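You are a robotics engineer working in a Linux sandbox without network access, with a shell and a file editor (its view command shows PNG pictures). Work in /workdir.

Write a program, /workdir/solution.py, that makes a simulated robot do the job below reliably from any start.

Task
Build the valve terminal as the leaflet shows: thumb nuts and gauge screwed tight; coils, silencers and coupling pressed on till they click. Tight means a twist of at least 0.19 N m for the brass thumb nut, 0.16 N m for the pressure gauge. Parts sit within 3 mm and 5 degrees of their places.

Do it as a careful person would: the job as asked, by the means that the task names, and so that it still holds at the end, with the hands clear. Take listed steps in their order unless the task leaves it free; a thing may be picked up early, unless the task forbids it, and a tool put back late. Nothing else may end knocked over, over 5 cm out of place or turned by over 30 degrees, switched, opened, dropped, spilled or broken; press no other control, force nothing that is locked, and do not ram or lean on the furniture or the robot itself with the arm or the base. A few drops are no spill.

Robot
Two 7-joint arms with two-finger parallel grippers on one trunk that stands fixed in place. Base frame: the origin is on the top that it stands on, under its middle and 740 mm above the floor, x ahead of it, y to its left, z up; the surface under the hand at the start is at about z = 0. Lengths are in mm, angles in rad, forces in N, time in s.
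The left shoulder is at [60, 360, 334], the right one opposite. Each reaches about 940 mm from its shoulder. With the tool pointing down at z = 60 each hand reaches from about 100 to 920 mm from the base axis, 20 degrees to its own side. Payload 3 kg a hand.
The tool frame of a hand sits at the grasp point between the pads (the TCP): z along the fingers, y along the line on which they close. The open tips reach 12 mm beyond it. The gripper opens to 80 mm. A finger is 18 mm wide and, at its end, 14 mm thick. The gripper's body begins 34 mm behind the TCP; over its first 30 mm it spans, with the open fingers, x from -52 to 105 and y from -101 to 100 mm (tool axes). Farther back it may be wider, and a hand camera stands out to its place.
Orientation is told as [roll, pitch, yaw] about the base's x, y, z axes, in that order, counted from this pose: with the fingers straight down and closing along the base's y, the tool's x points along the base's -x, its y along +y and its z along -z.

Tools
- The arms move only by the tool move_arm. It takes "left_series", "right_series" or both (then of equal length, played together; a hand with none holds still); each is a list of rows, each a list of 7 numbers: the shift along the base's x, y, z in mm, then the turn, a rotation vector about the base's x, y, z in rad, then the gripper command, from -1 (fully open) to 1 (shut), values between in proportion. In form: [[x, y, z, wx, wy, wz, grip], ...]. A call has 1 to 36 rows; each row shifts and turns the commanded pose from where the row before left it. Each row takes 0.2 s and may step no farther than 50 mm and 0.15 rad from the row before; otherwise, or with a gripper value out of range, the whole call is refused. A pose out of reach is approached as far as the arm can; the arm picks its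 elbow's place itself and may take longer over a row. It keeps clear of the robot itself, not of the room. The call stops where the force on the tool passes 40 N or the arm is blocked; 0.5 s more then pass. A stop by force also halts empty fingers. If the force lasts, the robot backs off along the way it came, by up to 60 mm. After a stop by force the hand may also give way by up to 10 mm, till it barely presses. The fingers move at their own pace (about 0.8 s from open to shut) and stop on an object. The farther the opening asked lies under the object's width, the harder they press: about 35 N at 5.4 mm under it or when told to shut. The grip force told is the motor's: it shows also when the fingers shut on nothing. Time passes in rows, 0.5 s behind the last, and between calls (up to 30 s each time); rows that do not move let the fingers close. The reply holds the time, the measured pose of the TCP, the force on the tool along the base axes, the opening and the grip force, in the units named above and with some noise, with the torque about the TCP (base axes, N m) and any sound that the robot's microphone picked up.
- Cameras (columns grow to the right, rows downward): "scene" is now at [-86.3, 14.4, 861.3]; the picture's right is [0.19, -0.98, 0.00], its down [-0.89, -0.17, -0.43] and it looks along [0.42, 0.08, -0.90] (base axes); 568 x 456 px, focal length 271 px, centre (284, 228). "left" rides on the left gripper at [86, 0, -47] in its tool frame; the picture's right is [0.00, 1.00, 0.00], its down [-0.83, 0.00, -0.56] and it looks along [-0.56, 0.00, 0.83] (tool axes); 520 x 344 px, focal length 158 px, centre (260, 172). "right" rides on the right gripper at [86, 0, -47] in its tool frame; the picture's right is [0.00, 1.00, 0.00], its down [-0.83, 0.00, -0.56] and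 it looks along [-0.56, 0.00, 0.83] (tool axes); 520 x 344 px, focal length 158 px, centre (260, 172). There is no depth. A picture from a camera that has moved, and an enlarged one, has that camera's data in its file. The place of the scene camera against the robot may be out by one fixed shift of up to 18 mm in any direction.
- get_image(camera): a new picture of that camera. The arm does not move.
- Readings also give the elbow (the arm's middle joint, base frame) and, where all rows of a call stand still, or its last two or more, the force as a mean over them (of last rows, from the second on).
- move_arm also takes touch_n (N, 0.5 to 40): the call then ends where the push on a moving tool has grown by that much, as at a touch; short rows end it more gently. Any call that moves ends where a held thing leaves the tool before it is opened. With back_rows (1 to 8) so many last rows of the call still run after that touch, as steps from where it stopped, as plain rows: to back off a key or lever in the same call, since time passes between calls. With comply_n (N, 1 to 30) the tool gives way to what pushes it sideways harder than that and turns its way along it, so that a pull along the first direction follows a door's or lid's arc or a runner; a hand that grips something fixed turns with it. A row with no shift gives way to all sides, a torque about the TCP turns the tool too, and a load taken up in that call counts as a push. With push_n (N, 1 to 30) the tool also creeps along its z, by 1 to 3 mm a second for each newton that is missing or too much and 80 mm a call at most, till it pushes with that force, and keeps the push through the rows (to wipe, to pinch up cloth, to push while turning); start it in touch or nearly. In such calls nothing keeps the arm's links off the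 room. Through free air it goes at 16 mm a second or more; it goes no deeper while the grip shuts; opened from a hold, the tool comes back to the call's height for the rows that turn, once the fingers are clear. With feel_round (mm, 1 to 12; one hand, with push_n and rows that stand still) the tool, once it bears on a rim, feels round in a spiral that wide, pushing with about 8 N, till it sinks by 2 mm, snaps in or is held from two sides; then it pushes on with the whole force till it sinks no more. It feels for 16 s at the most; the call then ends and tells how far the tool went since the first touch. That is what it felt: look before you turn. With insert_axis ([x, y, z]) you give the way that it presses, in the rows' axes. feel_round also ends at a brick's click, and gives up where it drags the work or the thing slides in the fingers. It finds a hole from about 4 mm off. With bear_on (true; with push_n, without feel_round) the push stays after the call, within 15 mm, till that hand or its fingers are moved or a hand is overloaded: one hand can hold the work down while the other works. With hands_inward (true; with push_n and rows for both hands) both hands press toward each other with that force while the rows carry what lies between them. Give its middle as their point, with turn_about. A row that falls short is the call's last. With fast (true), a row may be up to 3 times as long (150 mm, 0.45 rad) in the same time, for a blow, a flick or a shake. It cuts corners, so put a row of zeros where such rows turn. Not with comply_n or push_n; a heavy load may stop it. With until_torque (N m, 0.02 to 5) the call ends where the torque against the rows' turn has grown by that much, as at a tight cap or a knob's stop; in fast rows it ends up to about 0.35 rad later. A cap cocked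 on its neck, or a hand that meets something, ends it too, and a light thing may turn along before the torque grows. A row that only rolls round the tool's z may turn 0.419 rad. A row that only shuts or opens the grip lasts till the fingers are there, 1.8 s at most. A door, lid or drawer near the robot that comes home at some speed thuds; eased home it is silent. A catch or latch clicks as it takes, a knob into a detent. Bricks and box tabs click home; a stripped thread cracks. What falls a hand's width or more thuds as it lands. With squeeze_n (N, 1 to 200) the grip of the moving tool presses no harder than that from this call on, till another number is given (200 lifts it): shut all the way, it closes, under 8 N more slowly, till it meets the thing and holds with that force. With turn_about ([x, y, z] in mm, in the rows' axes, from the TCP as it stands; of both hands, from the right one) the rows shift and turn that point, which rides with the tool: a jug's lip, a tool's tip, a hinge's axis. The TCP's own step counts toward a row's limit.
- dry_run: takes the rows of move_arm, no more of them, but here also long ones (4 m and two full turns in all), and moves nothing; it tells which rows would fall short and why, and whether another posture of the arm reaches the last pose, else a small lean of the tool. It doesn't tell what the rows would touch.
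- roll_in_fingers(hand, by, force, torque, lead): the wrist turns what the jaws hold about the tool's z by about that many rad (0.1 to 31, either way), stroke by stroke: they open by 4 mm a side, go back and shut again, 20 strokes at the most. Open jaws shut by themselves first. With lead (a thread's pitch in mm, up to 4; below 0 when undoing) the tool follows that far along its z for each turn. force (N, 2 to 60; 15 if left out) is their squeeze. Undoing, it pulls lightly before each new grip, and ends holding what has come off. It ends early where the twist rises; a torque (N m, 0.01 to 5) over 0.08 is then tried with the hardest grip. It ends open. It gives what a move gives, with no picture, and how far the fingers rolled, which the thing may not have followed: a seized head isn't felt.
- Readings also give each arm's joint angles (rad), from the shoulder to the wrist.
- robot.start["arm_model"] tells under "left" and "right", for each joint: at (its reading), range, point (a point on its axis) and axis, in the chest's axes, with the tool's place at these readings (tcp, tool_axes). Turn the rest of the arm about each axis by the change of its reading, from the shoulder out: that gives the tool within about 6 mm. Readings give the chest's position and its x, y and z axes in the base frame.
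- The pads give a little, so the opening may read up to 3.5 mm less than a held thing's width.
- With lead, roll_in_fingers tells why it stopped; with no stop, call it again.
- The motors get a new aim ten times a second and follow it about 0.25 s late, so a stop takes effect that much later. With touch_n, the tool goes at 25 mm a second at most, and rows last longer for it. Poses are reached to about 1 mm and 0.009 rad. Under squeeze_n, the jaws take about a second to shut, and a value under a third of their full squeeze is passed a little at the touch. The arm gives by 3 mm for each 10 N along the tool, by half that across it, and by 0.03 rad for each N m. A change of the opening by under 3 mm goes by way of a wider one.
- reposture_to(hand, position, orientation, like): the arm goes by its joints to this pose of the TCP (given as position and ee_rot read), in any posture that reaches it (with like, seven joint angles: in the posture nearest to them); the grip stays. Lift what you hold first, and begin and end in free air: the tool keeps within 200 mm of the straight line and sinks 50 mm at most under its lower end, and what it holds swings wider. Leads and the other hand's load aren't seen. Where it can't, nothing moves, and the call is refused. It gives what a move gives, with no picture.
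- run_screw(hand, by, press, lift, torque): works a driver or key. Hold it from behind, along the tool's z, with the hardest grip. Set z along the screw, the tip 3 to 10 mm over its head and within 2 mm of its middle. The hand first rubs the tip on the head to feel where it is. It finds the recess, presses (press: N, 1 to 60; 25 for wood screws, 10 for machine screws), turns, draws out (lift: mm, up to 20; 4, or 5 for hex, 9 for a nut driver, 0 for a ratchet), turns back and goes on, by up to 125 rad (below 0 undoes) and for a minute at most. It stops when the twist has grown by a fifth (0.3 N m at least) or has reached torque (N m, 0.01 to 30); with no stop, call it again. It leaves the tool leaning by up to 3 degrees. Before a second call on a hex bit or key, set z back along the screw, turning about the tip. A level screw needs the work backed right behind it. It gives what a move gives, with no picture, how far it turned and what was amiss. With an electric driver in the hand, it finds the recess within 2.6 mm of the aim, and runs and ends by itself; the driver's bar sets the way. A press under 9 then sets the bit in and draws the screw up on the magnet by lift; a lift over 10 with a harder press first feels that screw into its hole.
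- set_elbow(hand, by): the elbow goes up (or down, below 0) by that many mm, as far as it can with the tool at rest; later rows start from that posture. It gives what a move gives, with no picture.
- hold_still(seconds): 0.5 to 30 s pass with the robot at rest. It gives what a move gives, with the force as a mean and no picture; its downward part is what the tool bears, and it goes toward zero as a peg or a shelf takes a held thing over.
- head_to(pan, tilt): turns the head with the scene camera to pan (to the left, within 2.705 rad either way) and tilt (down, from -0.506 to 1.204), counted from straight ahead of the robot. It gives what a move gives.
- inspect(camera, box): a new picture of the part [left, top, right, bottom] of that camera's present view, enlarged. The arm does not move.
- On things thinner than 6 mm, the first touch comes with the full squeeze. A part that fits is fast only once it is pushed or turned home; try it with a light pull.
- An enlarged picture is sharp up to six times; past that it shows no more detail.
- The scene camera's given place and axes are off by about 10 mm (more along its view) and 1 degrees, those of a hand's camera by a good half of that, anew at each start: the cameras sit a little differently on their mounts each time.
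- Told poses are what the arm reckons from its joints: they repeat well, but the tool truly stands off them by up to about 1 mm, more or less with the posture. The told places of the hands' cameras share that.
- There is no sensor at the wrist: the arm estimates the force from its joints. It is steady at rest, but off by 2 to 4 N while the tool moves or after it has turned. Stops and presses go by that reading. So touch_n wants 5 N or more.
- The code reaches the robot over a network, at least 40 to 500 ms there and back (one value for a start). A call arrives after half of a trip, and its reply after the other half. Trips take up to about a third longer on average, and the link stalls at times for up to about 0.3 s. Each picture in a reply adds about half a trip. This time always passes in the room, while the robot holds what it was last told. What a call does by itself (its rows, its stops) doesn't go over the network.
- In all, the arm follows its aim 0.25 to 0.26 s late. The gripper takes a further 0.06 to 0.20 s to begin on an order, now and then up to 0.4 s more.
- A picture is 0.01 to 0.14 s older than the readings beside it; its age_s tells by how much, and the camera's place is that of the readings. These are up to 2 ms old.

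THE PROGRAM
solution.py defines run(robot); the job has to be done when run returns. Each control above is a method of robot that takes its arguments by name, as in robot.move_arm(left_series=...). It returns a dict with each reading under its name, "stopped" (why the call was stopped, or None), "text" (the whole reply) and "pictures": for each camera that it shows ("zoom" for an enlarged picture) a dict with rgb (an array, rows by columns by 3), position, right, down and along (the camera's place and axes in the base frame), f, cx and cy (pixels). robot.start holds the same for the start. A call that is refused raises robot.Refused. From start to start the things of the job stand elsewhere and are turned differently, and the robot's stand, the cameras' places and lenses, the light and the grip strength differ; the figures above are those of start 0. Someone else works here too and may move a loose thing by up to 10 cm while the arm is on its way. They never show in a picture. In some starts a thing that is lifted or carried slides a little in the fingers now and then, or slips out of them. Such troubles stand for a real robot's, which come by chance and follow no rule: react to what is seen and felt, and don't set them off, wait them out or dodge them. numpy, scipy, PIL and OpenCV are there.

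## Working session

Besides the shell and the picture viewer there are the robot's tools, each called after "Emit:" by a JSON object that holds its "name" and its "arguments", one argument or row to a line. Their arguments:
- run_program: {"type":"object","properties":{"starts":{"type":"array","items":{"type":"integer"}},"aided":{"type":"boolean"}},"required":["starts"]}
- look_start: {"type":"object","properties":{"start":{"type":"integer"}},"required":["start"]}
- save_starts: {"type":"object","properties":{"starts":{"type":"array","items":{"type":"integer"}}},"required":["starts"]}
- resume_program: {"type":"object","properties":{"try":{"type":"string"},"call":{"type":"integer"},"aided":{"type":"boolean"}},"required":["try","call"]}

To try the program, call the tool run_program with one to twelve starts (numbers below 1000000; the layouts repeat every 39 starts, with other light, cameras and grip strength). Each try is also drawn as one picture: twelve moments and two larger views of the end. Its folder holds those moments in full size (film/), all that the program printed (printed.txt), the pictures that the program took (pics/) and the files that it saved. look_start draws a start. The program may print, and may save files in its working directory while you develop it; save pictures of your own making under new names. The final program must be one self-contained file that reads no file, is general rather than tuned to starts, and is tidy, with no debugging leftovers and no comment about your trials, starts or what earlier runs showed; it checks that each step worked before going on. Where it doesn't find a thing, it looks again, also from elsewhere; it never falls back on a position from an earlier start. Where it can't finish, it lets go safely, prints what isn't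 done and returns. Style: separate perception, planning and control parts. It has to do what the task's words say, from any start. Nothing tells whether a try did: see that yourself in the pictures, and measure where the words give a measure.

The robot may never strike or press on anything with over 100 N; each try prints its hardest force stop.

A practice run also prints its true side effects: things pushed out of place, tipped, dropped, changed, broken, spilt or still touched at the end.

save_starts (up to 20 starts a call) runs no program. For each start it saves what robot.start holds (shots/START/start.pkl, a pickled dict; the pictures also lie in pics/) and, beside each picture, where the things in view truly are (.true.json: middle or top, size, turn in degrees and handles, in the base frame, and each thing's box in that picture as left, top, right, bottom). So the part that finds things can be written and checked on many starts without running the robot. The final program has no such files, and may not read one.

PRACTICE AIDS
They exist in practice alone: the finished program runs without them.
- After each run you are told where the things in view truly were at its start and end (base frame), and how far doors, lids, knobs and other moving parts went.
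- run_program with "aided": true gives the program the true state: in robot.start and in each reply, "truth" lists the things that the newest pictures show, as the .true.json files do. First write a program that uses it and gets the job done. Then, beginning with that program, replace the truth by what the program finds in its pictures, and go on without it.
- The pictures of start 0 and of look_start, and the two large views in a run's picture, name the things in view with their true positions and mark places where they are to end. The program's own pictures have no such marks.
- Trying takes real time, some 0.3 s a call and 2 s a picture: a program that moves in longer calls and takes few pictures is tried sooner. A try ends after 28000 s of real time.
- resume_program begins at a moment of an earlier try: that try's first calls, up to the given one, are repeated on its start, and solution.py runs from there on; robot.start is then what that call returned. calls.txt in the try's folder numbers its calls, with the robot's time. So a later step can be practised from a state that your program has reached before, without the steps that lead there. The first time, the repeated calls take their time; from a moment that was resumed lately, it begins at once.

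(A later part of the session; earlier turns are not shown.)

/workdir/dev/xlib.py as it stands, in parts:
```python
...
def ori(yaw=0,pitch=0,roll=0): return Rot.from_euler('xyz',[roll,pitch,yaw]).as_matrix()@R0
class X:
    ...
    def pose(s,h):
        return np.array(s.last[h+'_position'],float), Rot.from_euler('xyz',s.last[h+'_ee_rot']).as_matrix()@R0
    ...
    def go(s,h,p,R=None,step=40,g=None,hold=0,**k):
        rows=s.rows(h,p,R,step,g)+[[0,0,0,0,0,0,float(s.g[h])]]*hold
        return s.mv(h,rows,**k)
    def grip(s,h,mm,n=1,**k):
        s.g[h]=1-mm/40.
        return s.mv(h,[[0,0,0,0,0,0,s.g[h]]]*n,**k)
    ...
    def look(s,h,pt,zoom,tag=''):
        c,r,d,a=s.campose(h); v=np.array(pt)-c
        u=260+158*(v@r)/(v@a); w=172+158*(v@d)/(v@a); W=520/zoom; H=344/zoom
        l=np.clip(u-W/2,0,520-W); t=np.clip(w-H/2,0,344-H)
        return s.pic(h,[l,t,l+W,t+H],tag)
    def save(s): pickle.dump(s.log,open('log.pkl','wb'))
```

```bash
cd /workdir; cut -c1-330 runs/004_start0/printed.txt | grep -v "^{'name" | head -75; cat > dev/mont.py <<'E'
import sys,pickle,cv2,numpy as np,glob
run=glob.glob(f'/workdir/runs/{sys.argv[1]}*')[0]
L=pickle.load(open(run+'/log.pkl','rb'))
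idx=[int(a) for a in sys.argv[2].split(',')]
cols=int(sys.argv[3]) if len(sys.argv)>3 else 2
sc=float(sys.argv[4]) if len(sys.argv)>4 else 1
ims=[]
H=max(L[i]['rgb'].shape[0] for i in idx);W=max(L[i]['rgb'].shape[1] for i in idx)
for i in idx:
    a=np.zeros((H,W,3),np.uint8); r=L[i]['rgb']; a[:r.shape[0],:r.shape[1]]=r[...,::-1]
    a=cv2.resize(a,None,fx=sc,fy=sc,interpolation=cv2.INTER_CUBIC if sc>1 else cv2.INTER_AREA)
    cv2.putText(a,f"{i} {L[i].get('tag','')}",(3,14),0,0.5,(0,0,255),1); ims.append(a)
while len(ims)%cols: ims.append(ims[0]*0)
cv2.imwrite('/workdir/dev/m.png',np.vstack([np.hstack(ims[i:i+cols]) for i in range(0,len(ims),cols)]))
E
python3 dev/mont.py 004 0,1,3,11,16,17,18,19,20 3
```

```text
l [419.3, 399.8, 259.6] [0.0, -0.003, -0.003] F [1.8, -0.1, 1.0] T [-0.02, 0.08, -0.15] o 80.0 0.1 None ["left joints allow a turn about the tool's z of: [4.363, -2.967]"] n=3 real=1.2 sim=1.2
time_s: 1.2
left_position: [419.3, 399.8, 259.6]
left_ee_rot: [0.0, -0.003, -0.003]
left_force: [1.8, -0.1, 1.0]
left_wrist_torque: [-0.02, 0.08, -0.15]
left_opening: 80.0
left_gripper_force: 0.1
left_joint angles: [-0.138, -0.48, 0.028, 2.756, 0.017, 0.864, -0.127]
left_elbow: [-12.1, 347.9, 652.1]
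right_position: [542.4, -116.9, 289.5]
right_ee_rot: [0.0, 0.0, 0.0]
right_force: [1.9, 1.7, -1.1]
right_wrist_torque: [-0.23, 0.27, 0.05]
right_opening: 80.0
right_gripper_force: 0.0
right_joint angles: [0.384, 0.023, 0.082, 2.155, -0.002, 0.963, 0.468]
right_elbow: [139.7, -319.9, 648.0]
left joints allow a turn about the tool's z of: [4.363, -2.967]
chest position: [-0.0, -0.0, 334.0]
chest axes: [[1.0, 0.0, 0.0], [0.0, 1.0, 0.0], [0.0, 0.0, 1.0]]
head pan, tilt: [0.192, 1.131] ['stopped', 'text', 'time_s', 'left_position', 'left_ee_rot', 'left_force', 'left_wrist_torque', 'left_opening', 'left_gripper_force', 'left_joint angles', 'left_elbow', 'right_position', 'right_ee_rot', 'right_force', 'right_wrist_torque', 'right_opening', 'right_gripper_force', 'right_joint angle
aim [322. 105. 120.]
r [321.5, 105.7, 120.4] [0.0, 0.0, 0.0] F [-0.3, 1.6, 0.4] T [-0.25, 0.04, 0.06] o 80.0 0.1 None ["right joints allow a turn about the tool's z of: [1.047, -5.411]"] n=11 real=2.4 sim=2.8
pic 0 right full 1.0
pic 1 right base 0.6
aim [362. 165. 100.]
r [362.0, 164.2, 99.9] [0.0, 0.0, 0.0] F [-0.3, 1.0, -1.4] T [-0.19, -0.06, 0.0] o 80.0 0.1 None ["right joints allow a turn about the tool's z of: [1.571, -5.411]"] n=4 real=1.1 sim=1.6
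pic 2 right full 1.1
pic 3 right base 0.6
aim [362.  45. 100.]
r [362.2, 45.0, 100.2] [0.0, 0.0, 0.0] F [0.1, 2.7, -0.6] T [-0.34, 0.03, 0.04] o 80.0 0.1 None ["right joints allow a turn about the tool's z of: [1.745, -5.236]"] n=5 real=1.3 sim=1.9
pic 4 right full 0.8
pic 5 right base 0.6
aim [272. 105. 220.]
r [272.6, 105.6, 220.3] [0.0, 0.0, 0.0] F [0.6, 1.3, -1.9] T [-0.28, 0.19, 0.02] o 80.0 0.1 None ["right joints allow a turn about the tool's z of: [0.873, -4.712]"] n=7 real=1.6 sim=2.2
pic 6 right full 0.9
pic 7 right base 0.6
aim [332. 105. 130.]
r [332.2, 104.4, 129.7] [0.002, 0.003, 0.897] F [-1.2, 0.9, -0.2] T [-0.08, 0.13, -0.06] o 80.0 0.0 None ["right joints allow a turn about the tool's z of: [1.92, -4.538]"] n=9 real=1.6 sim=2.8
pic 8 right full 1.9
pic 9 right base 1.0
aim [332. 105. 130.]
r [331.9, 105.4, 130.2] [-0.005, -0.007, 1.576] F [-0.4, 0.4, 0.4] T [-0.07, 0.09, -0.01] o 80.0 0.1 None ["right joints allow a turn about the tool's z of: [2.618, -3.84]"] n=8 real=1.8 sim=2.5
pic 10 right full 0.9
pic 11 right base 0.6
aim [332. 105. 130.]
r [331.6, 105.7, 130.4] [0.002, 0.005, -0.902] F [1.1, 3.7, -1.7] T [-0.45, -0.02, -0.01] o 80.0 0.1 None ["right joints allow a turn about the tool's z of: [0.175, -6.283]"] n=22 real=4.0 sim=5.2
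pic 12 right full 1.3
pic 13 right base 0.7
aim [332. 105. 130.]
r [332.3, 105.4, 129.8] [0.0, 0.0, -1.569] F [3.1, 3.7, -1.1] T [-0.46, 0.18, 0.03] o 80.0 0.1 None ["right joints allow a turn about the tool's z of: [0.0, -6.283]"] n=8 real=2.3 sim=2.5
pic 14 right full 2.0
pic 15 right base 0.9
r [380.4, -51.6, 249.4] [0.003, 0.002, 0.004] F [0.2, 3.4, -1.5] T [-0.45, 0.11, -0.11] o 80.0 0.0 None ["right joints allow a turn about the tool's z of: [2.094, -4.014]"] n=13 real=2.9 sim=3.5
right hand would fall short: row 1, 2 (row 1: the arm would meet the other arm; short by 203.0 mm and 0.0 rad; no clear posture reaches the last pose from here)
{'stopped': None, 'text': 'every row is in reach', 'every row is in reach': '', 'truth': [{'name': 'seal plate', 'centre': [280.0, 303.0, 12.0], 'size': [24.0, 56.0, 4.0], 'yaw': -83.0, 'tilt': 0, 'foot_top_z': [10.0, 14.0]}, {'name': 'solenoid valve', 'centre': [216.0, 9.0, 26.0], 'size': [24.0, 56.0, 51.0], 'yaw': -21.0, 'tilt
l [380.4, 270.1, 201.2] [-0.009, -0.955, -1.564] F [5.1, 3.0, -0.2] T [-0.47, 0.38, -0.52] o 80.0 0.1 None ["left joints allow a turn about the tool's z of: [2.443, -4.538]"] n=14 real=2.9 sim=3.6
r [380.2, -49.6, 199.6] [-0.003, -0.005, 0.0] F [0.8, 1.5, -0.5] T [-0.25, -0.07, 0.08] o 80.0 0.1 None ["right joints allow a turn about the tool's z of: [2.094, -4.189]"] n=4 real=1.3 sim=1.3
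pic 16 left hand 2.0
r [380.2, -50.1, 200.1] [0.0, 0.004, 0.788] F [-0.1, 2.0, 0.4] T [-0.33, 0.06, -0.03] o 80.0 0.1 None ["right joints allow a turn about the tool's z of: [2.793, -3.316]"] n=9 real=2.4 sim=2.6
pic 17 left hand 0.9
r [380.0, -50.2, 199.9] [0.002, -0.004, 1.567] F [0.6, -1.2, -0.1] T [0.03, 0.2, 0.12] o 80.0 0.1 None ["right joints allow a turn about the tool's z of: [3.665, -2.618]"] n=9 real=2.8 sim=2.5
pic 18 left hand 0.9
r [379.8, -50.1, 200.2] [0.0, 0.0, -0.787] F [1.7, 0.9, -2.2] T [-0.09, 0.14, 0.1] o 80.0 0.0 None ["right joints allow a turn about the tool's z of: [1.222, -4.887]"] n=21 real=5.1 sim=4.9
pic 19 left hand 0.9
r [380.4, -50.1, 200.6] [0.002, 0.002, -1.569] F [1.2, 3.7, -1.3] T [-0.43, -0.09, -0.02] o 80.0 0.1 None ["right joints allow a turn about the tool's z of: [0.524, -5.76]"] n=9 real=2.3 sim=2.5
pic 20 left hand 1.4
pic 21 scene  1.0
```

View /workdir/dev/m.png

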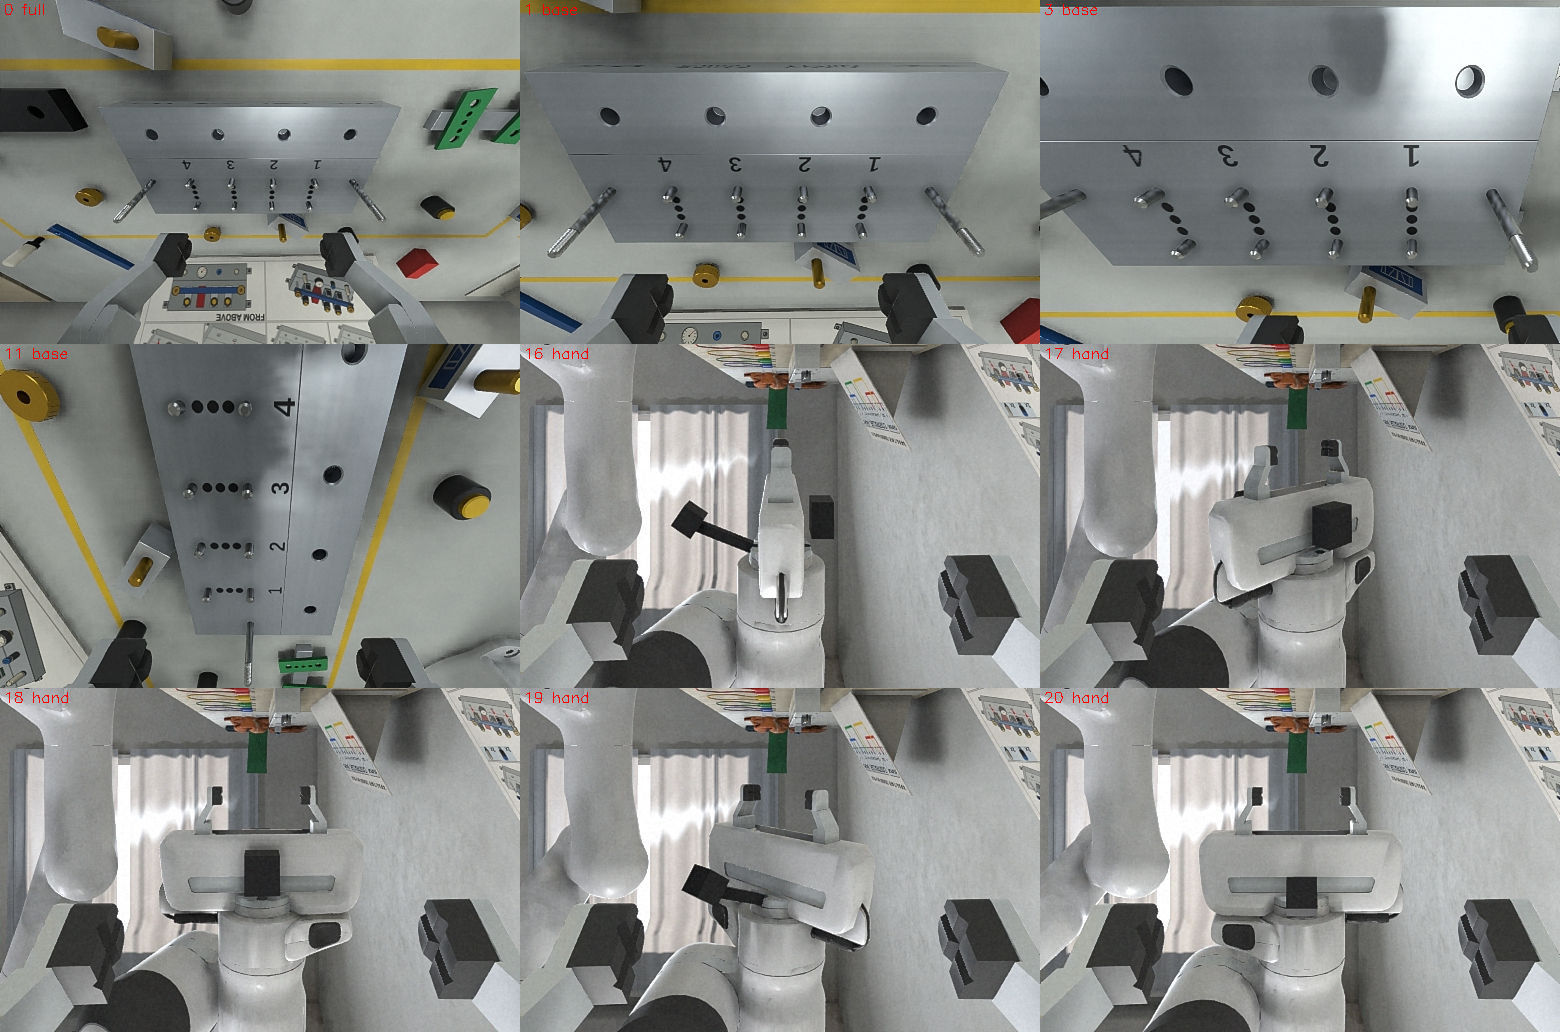

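```bash
cd /workdir; cat > dev/u.py <<'E'
import pickle,cv2,numpy as np,glob
from scipy.spatial.transform import Rotation as Rot
from scipy.optimize import least_squares
np.set_printoptions(precision=3,suppress=True,linewidth=170)
def load(n):
    return pickle.load(open(glob.glob(f'/workdir/runs/{n}*')[0]+'/log.pkl','rb'))
def axes(p): return np.array([p['right'],p['down'],p['along']]).T
def proj(p,P):
    v=(np.asarray(P,float)-p['position'])@axes(p)
    return np.stack([p['cx']+p['f']*v[...,0]/v[...,2]-0.5,p['cy']+p['f']*v[...,1]/v[...,2]-0.5],-1)
def ray(p,uv):
    uv=np.asarray(uv,float)
    return np.stack([(uv[...,0]+0.5-p['cx'])/p['f'],(uv[...,1]+0.5-p['cy'])/p['f'],np.ones(uv.shape[:-1])],-1)@axes(p).T
def onz(p,uv,z):
    d=ray(p,uv); return p['position']+d*((z-p['position'][2])/d[...,2:3])
def ortho(p,c,half,z,res):
    xs=c[0]+half[0]-np.arange(0,2*half[0],res); ys=c[1]+half[1]-np.arange(0,2*half[1],res)
    X,Y=np.meshgrid(xs,ys,indexing='ij'); uv=proj(p,np.stack([X,Y,X*0+z],-1)).astype(np.float32)
    return cv2.remap(p['rgb'],uv[...,0],uv[...,1],cv2.INTER_CUBIC)
def show(im,name='m'): cv2.imwrite(f'/workdir/dev/{name}.png',im[...,::-1] if im.ndim==3 else im)
def grid(ims,cols):
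    H=max(i.shape[0] for i in ims);W=max(i.shape[1] for i in ims)
    out=[]
    for i in ims:
        a=np.zeros((H,W,3),np.uint8); a[:i.shape[0],:i.shape[1]]=i if i.ndim==3 else i[...,None]; out.append(a)
    while len(out)%cols: out.append(out[0]*0)
    return np.vstack([np.hstack(out[i:i+cols]) for i in range(0,len(out),cols)])
E
cat > dev/t1.py <<'E'
from u import *
L=load('004')
for p in L[:16:3]:
    P,R=p['poses']['right']; print(R.T@(p['position']-P), (R.T@axes(p)).T.ravel(),p['f'],p['cx'],p['cy'],p['box'],p['age_s'])
p=L[16];P,R=p['poses']['left']; print(R.T@(p['position']-P), (R.T@axes(p)).T.ravel())
show(grid([ortho(L[i],(332,105),(85,150),24,0.5) for i in (1,3,7,9,11,15)],2))
E
cd dev; python3 t1.py
```

```text
[ 84.8  -0.1 -47. ] [ 0.     1.     0.001 -0.827  0.001 -0.562 -0.562 -0.001  0.827] 158.0 260.0 172.0 None 0.026
[ 85.1   0.1 -47.2] [ 0.001  1.     0.002 -0.827  0.001 -0.562 -0.562 -0.001  0.827] 252.8 372.8 217.6 [np.float64(27.246226871557496), np.float64(36.40728433745545), np.float64(352.2462268715575), np.float64(251.40728433745545)] 0.045
[ 85.1   0.  -47. ] [ 0.001  1.     0.002 -0.827  0.001 -0.562 -0.562 -0.001  0.827] 158.0 260.0 172.0 None 0.025
[ 85.148  -0.341 -47.146] [ 0.     1.     0.002 -0.828  0.001 -0.561 -0.561 -0.002  0.828] 252.8 260.8 195.2 [np.float64(97.78821213554602), np.float64(50.888664633840364), np.float64(422.788212135546), np.float64(265.88866463384034)] 0.024
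[ 85.388   0.728 -47.072] [ 0.001  1.     0.001 -0.826  0.001 -0.563 -0.563 -0.     0.826] 158.0 260.0 172.0 None 0.041
[ 85.798   0.954 -47.   ] [ 0.     1.    -0.    -0.826 -0.    -0.564 -0.564  0.001  0.826] 252.8 260.8 195.2 [np.float64(97.22843427097149), np.float64(50.63712953367204), np.float64(422.2284342709715), np.float64(265.637129533672)] 0.03
[ 85.098   0.566 -48.468] [ 0.     1.    -0.    -0.826  0.    -0.563 -0.563  0.001  0.826]
```

View /workdir/dev/m.png

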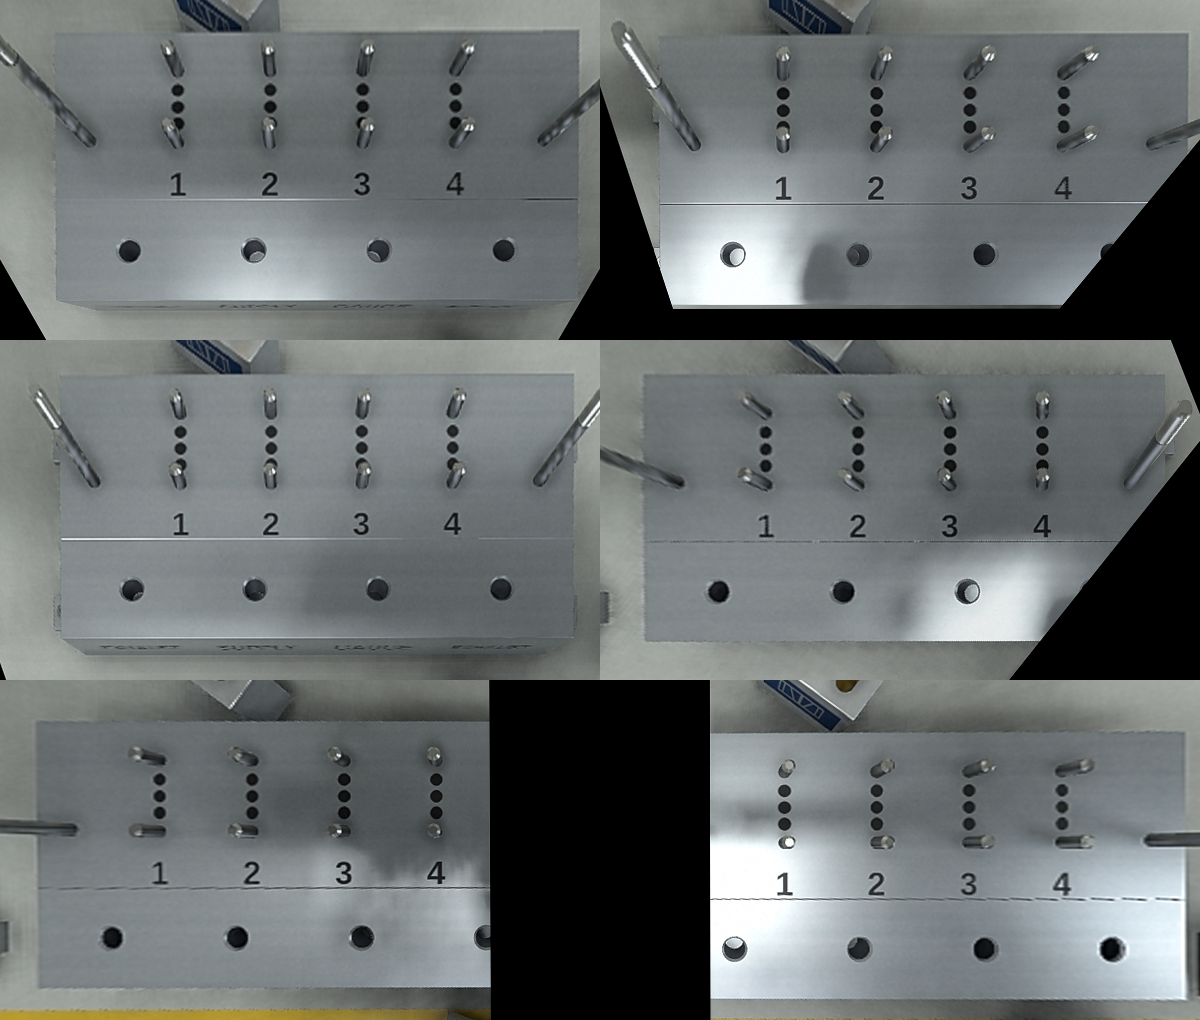

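```bash
cd /workdir/dev; cat > t2.py <<'E'
from u import *
R0=np.diag([-1.,1,-1])
for s in range(0,20,3):
    d=pickle.load(open(f'../shots/{s}/start.pkl','rb'))
    for h in ('left','right'):
        p=d['pictures'][h];P=np.array(d[h+'_position']);R=Rot.from_euler('xyz',d[h+'_ee_rot']).as_matrix()@R0
        print(s,h,R.T@(p['position']-P), (R.T@axes(p)).T.ravel())
L=load('004')
obs=[]
first={1:(177,107),3:(183,110),5:None,7:(180,108),9:(165,109),11:(160,116),13:None,15:(184,127)}
for i in (1,3,5,7,9,11,13,15):
    p=L[i]; res=0.25
    o=ortho(p,(332,105),(85,150),24,res); g=o.astype(np.float32).mean(2)
    bg=cv2.morphologyEx(cv2.GaussianBlur(g,(0,0),2),cv2.MORPH_CLOSE,np.ones((61,61)))
    m=(g<0.6*bg).astype(np.uint8)
    n,lab,st,c=cv2.connectedComponentsWithStats(m)
    pts=[]
    for k in range(1,n):
        a=st[k,4]*res*res; w,h=st[k,2]*res,st[k,3]*res
        if 5.4<w<7 and 5.4<h<7 and a>0.72*w*h:
            pts.append((332+85-c[k,1]*res,105+150-c[k,0]*res,np.sqrt(4*a/np.pi)))
    pts=np.array(pts); x0=pts[:,0].max()
    for x,y,dm in pts:
        j=int(round((x0-x)/8.5)); k=int(round((172-y)/46))
        obs.append((i,j,k,proj(p,[x,y,24])))
    print(i,len(pts),pts[:,2].mean())
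def cam(p,e):
    A=axes(p); q=dict(p); A2=A@Rot.from_rotvec(e[3:6]).as_matrix()
    q['position']=p['position']+A@e[:3]; q['right'],q['down'],q['along']=A2.T; return q
def res(v,ff=0):
    r=[]
    for i,j,k,uv in obs:
        c,s=np.cos(v[9]),np.sin(v[9]); a,b=(1-j)*v[10],(1.5-k)*v[11]
        q=cam(L[i],v[:6]); q['f']=q['f']*(1+ff*v[12])
        r+=list(proj(q,[v[6]+c*a-s*b,v[7]+s*a+c*b,v[8]])-uv)
    return np.array(r+[v[12]*1e-3])
for ff in (0,1):
    s=least_squares(res,[0]*6+[363,105,24,0,8.5,46,0],args=(ff,),x_scale='jac')
    sd=np.sqrt(np.diag(np.linalg.inv(s.jac.T@s.jac)))*s.fun.std()
    print(s.x,'\n',sd,s.fun.std())
    for i in (1,3,5,7,9,11,13,15):
        r=s.fun[:-1].reshape(-1,2)[[o[0]==i for o in obs]]; print(i,r.mean(0),r.std(0))
    if ff==0: np.save('cal0r.npy',s.x)
E
python3 t2.py
```

```text
0 left [ 85.598   0.243 -48.529] [-0.     1.     0.001 -0.826  0.    -0.563 -0.563 -0.001  0.826]
0 right [ 85.   -0.1 -47.2] [ 0.001  1.     0.002 -0.827  0.001 -0.562 -0.562 -0.001  0.827]
3 left [ 86.    0.8 -48.8] [ 0.     1.    -0.    -0.827  0.    -0.562 -0.562  0.     0.827]
3 right [ 85.7   0.7 -47. ] [ 0.001  1.    -0.    -0.827  0.    -0.563 -0.563  0.001  0.827]
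6 left [ 86.3   0.5 -48.9] [-0.001  1.     0.    -0.828 -0.    -0.561 -0.561 -0.001  0.828]
6 right [ 85.347   0.9   -47.315] [-0.     1.     0.    -0.828 -0.    -0.56  -0.56  -0.     0.828]
9 left [ 85.3  -0.5 -49. ] [-0.001  1.    -0.    -0.826 -0.001 -0.563 -0.563 -0.     0.826]
9 right [ 85.799  -0.772 -46.9  ] [ 0.001  1.    -0.    -0.826  0.001 -0.564 -0.564  0.001  0.826]
12 left [ 85.2   0.  -48.8] [-0.     1.    -0.    -0.827 -0.    -0.563 -0.563  0.     0.827]
12 right [ 85.395  -0.705 -47.431] [ 0.001  1.     0.    -0.826  0.001 -0.563 -0.563  0.     0.826]
15 left [ 86.    0.8 -49. ] [ 0.003  1.    -0.002 -0.828  0.001 -0.561 -0.561  0.003  0.828]
15 right [ 85.2   0.9 -46.9] [ 0.001  1.    -0.001 -0.828  0.    -0.561 -0.561  0.002  0.828]
18 left [ 85.5   0.3 -48.6] [-0.     1.    -0.002 -0.826 -0.001 -0.563 -0.563  0.001  0.826]
18 right [ 85.394   0.206 -47.03 ] [-0.001  1.    -0.002 -0.825 -0.002 -0.564 -0.564  0.001  0.825]
1 8 6.170846205910639
3 10 6.248774014996103
5 10 6.152639002366284
7 8 5.907677178933694
9 10 6.092034175077341
11 12 6.150965837206325
13 11 6.107430074676848
15 12 6.14583378424495
[  2.253  -9.16   11.084   0.005   0.003   0.002 355.367 100.153  15.946   0.      8.     44.018   0.   ] 
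 [  0.036   1.391   2.045   0.      0.      0.      0.01    0.012   2.472   0.      0.011   0.011 104.574] 0.10457384392448454
1 [ 0.132 -0.259] [0.046 0.039]
3 [-0.005  0.067] [0.09  0.029]
5 [0.063 0.058] [0.085 0.02 ]
7 [-0.018  0.055] [0.066 0.034]
9 [ 0.025 -0.031] [0.045 0.067]
11 [-0.067  0.005] [0.045 0.157]
13 [-0.038  0.033] [0.05  0.058]
15 [-0.05   0.009] [0.079 0.075]
[  2.255  -9.262  11.182   0.005   0.003   0.002 355.367 100.153  15.769   0.      8.     44.016   0.   ] 
 [0.036 1.415 2.06  0.    0.    0.    0.01  0.012 2.512 0.    0.011 0.012 0.001] 0.10452597806968457
1 [ 0.131 -0.258] [0.046 0.038]
3 [-0.005  0.067] [0.092 0.029]
5 [0.064 0.057] [0.086 0.02 ]
7 [-0.018  0.053] [0.069 0.033]
9 [ 0.024 -0.03 ] [0.045 0.068]
11 [-0.068  0.005] [0.046 0.156]
13 [-0.038  0.034] [0.05  0.058]
15 [-0.049  0.009] [0.079 0.076]
```

```bash
cd /workdir/dev; cat >> u.py <<'E'
def cam(p,e,dz=0):
    A=axes(p); q=dict(p); A2=A@Rot.from_rotvec(e[3:6]).as_matrix()
    q['position']=p['position']+A@e[:3]+[0,0,dz]; q['right'],q['down'],q['along']=A2.T; return q
def planeview(p,o,ex,ey,w,h,res):
    "o = centre, ex = picture right, ey = picture down"
    X,Y=np.meshgrid(np.arange(-w/2,w/2,res),np.arange(-h/2,h/2,res))
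    P=np.array(o,float)+X[...,None]*np.array(ex,float)+Y[...,None]*np.array(ey,float)
    uv=proj(p,P).astype(np.float32); return cv2.remap(p['rgb'],uv[...,0],uv[...,1],cv2.INTER_CUBIC)
def ticks(im,res,step=10,x0=0,y0=0,sy=1):
    im=im.copy();H,W=im.shape[:2];ov=im.copy()
    for k in range(-100,100):
        x=int(round(W/2+(k*step-x0)/res)); y=int(round(H/2+sy*(k*step-y0)/res))
        if 0<=x<W: cv2.line(ov,(x,0),(x,H),(255,0,0),1); cv2.putText(im,str(k*step),(x+1,10),0,0.35,(255,255,0));cv2.putText(ov,str(k*step),(x+1,10),0,0.35,(255,255,0))
        if 0<=y<H: cv2.line(ov,(0,y),(W,y),(255,0,0),1); cv2.putText(im,str(k*step),(1,y-1),0,0.35,(255,255,0));cv2.putText(ov,str(k*step),(1,y-1),0,0.35,(255,255,0))
    return cv2.addWeighted(im,0.75,ov,0.25,0)
E
cat > t3.py <<'E'
from u import *
L=load('004'); e=np.load('cal0r.npy')
C={i:cam(L[i],e,-e[8]) for i in range(16)}   # base top at z=0
o=np.array([e[6],e[7],0])
# tape: position of front tape for assumed table heights
for i in (0,2,4,6,10,14):
    out=[]
    for z in (-24,-28,-32):
        im=planeview(C[i],[e[6]-100,e[7]+30,z],[1,0,0],[0,1,0],80,60,0.25).astype(float)
        y=np.median(im[...,0]-im[...,2],0); y=np.clip(y-y.max()*0.5,0,None)
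        out.append((y@np.arange(-40,40,.25))/y.sum())
    print(i,C[i]['position'],np.array(out))
a=ticks(planeview(C[7],o+[-30,0,0],[0,-1,0],[-1,0,0],280,150,0.25),0.25,10,0,-30,-1)
b=ticks(planeview(C[1],o+[-16,0,25],[0,-1,0],[0,0,-1],280,80,0.25),0.25,10,0,25,-1)
show(np.vstack([a,b]))
E
python3 t3.py
```

```text
0 [235.359 107.833 137.133] [-20.909 -20.932 -20.956]
2 [275.558 166.528 116.833] [nan nan nan]
4 [275.659  47.431 117.133] [-1.   -1.75 -2.25]
6 [186.16  107.828 237.033] [-21.564 -20.83  -20.096]
10 [330.539  18.016 146.317] [-18.742 -20.953 -23.154]
14 [335.257 192.525 146.636] [-18.562 -20.869 -23.182]/workdir/dev/t3.py:11: RuntimeWarning: invalid value encountered in scalar divide
  out.append((y@np.arange(-40,40,.25))/y.sum())
```

View /workdir/dev/m.png

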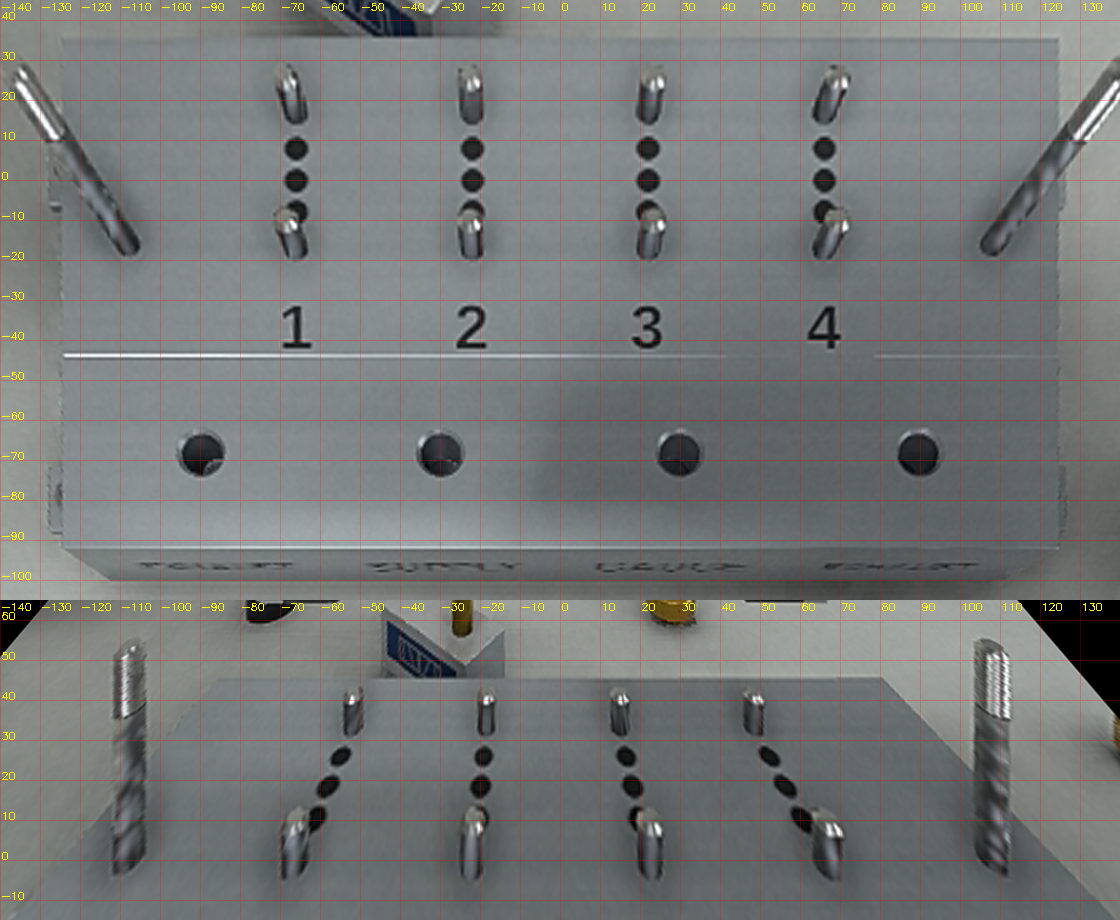

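```bash
cd /workdir/dev; cat > t4.py <<'E'
from u import *
L=load('004')
ims=[]
for i in (16,18):
    p=L[i];P,R=p['poses']['right']
    ex=R[:,0] if i==16 else R[:,1]
    ims.append(ticks(planeview(p,P+R@[0,0,-100],ex,R[:,2],280,280,0.4),0.4,20,0,-100,1))
show(np.hstack(ims))
E
python3 t4.py
cd ..; cat dev/xlib.py > solution.py; cat >> solution.py <<'E'
def run(robot):
    x=X(robot); T=robot.start['truth']; t0=time.time(); print('wall',t0)
    def find(n,h):
        c=[t for t in T if n in t['name']]
        return min(c,key=lambda t:abs(t['centre'][0]-380)+0.3*abs(t['centre'][1]-(300 if h=='left' else -300)))
    try:
        x.go('left',[420,400,260],ori(0)); x.go('right',[420,-400,260],ori(0))
        for h,names in (('left',['plate','solenoid','block','coil']),('right',['nut','bar','gauge','silencer'])):
            for n in names:
                t=find(n,h); c=np.array(t['centre']); print(t)
                sh=np.array([60,360 if h=='left' else -360]); y0=np.arctan2(*(c[:2]-sh)[::-1])
                for yaw,back,z in ((y0,10,85),(y0+0.9,-40,110)):
                    p=c+Rot.from_euler('z',yaw).apply([-back,0,0]); p[2]=z
                    x.go(h,p,ori(yaw),hold=1)
                    x.look(h,c,6 if n not in('bar','plate','solenoid','block') else 1.5 if n=='bar' else 3.5,n)
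            x.go(h,[420,400 if h=='left' else -400,200],ori(0))
            x.grip(h,24); x.look(h,x.pose(h)[0],4,'fingers')
            x.grip(h,0); x.look(h,x.pose(h)[0],4,'fingers')
    finally: x.save(); print('wall',time.time(),time.time()-t0)
E
```

```text
(no output)
```

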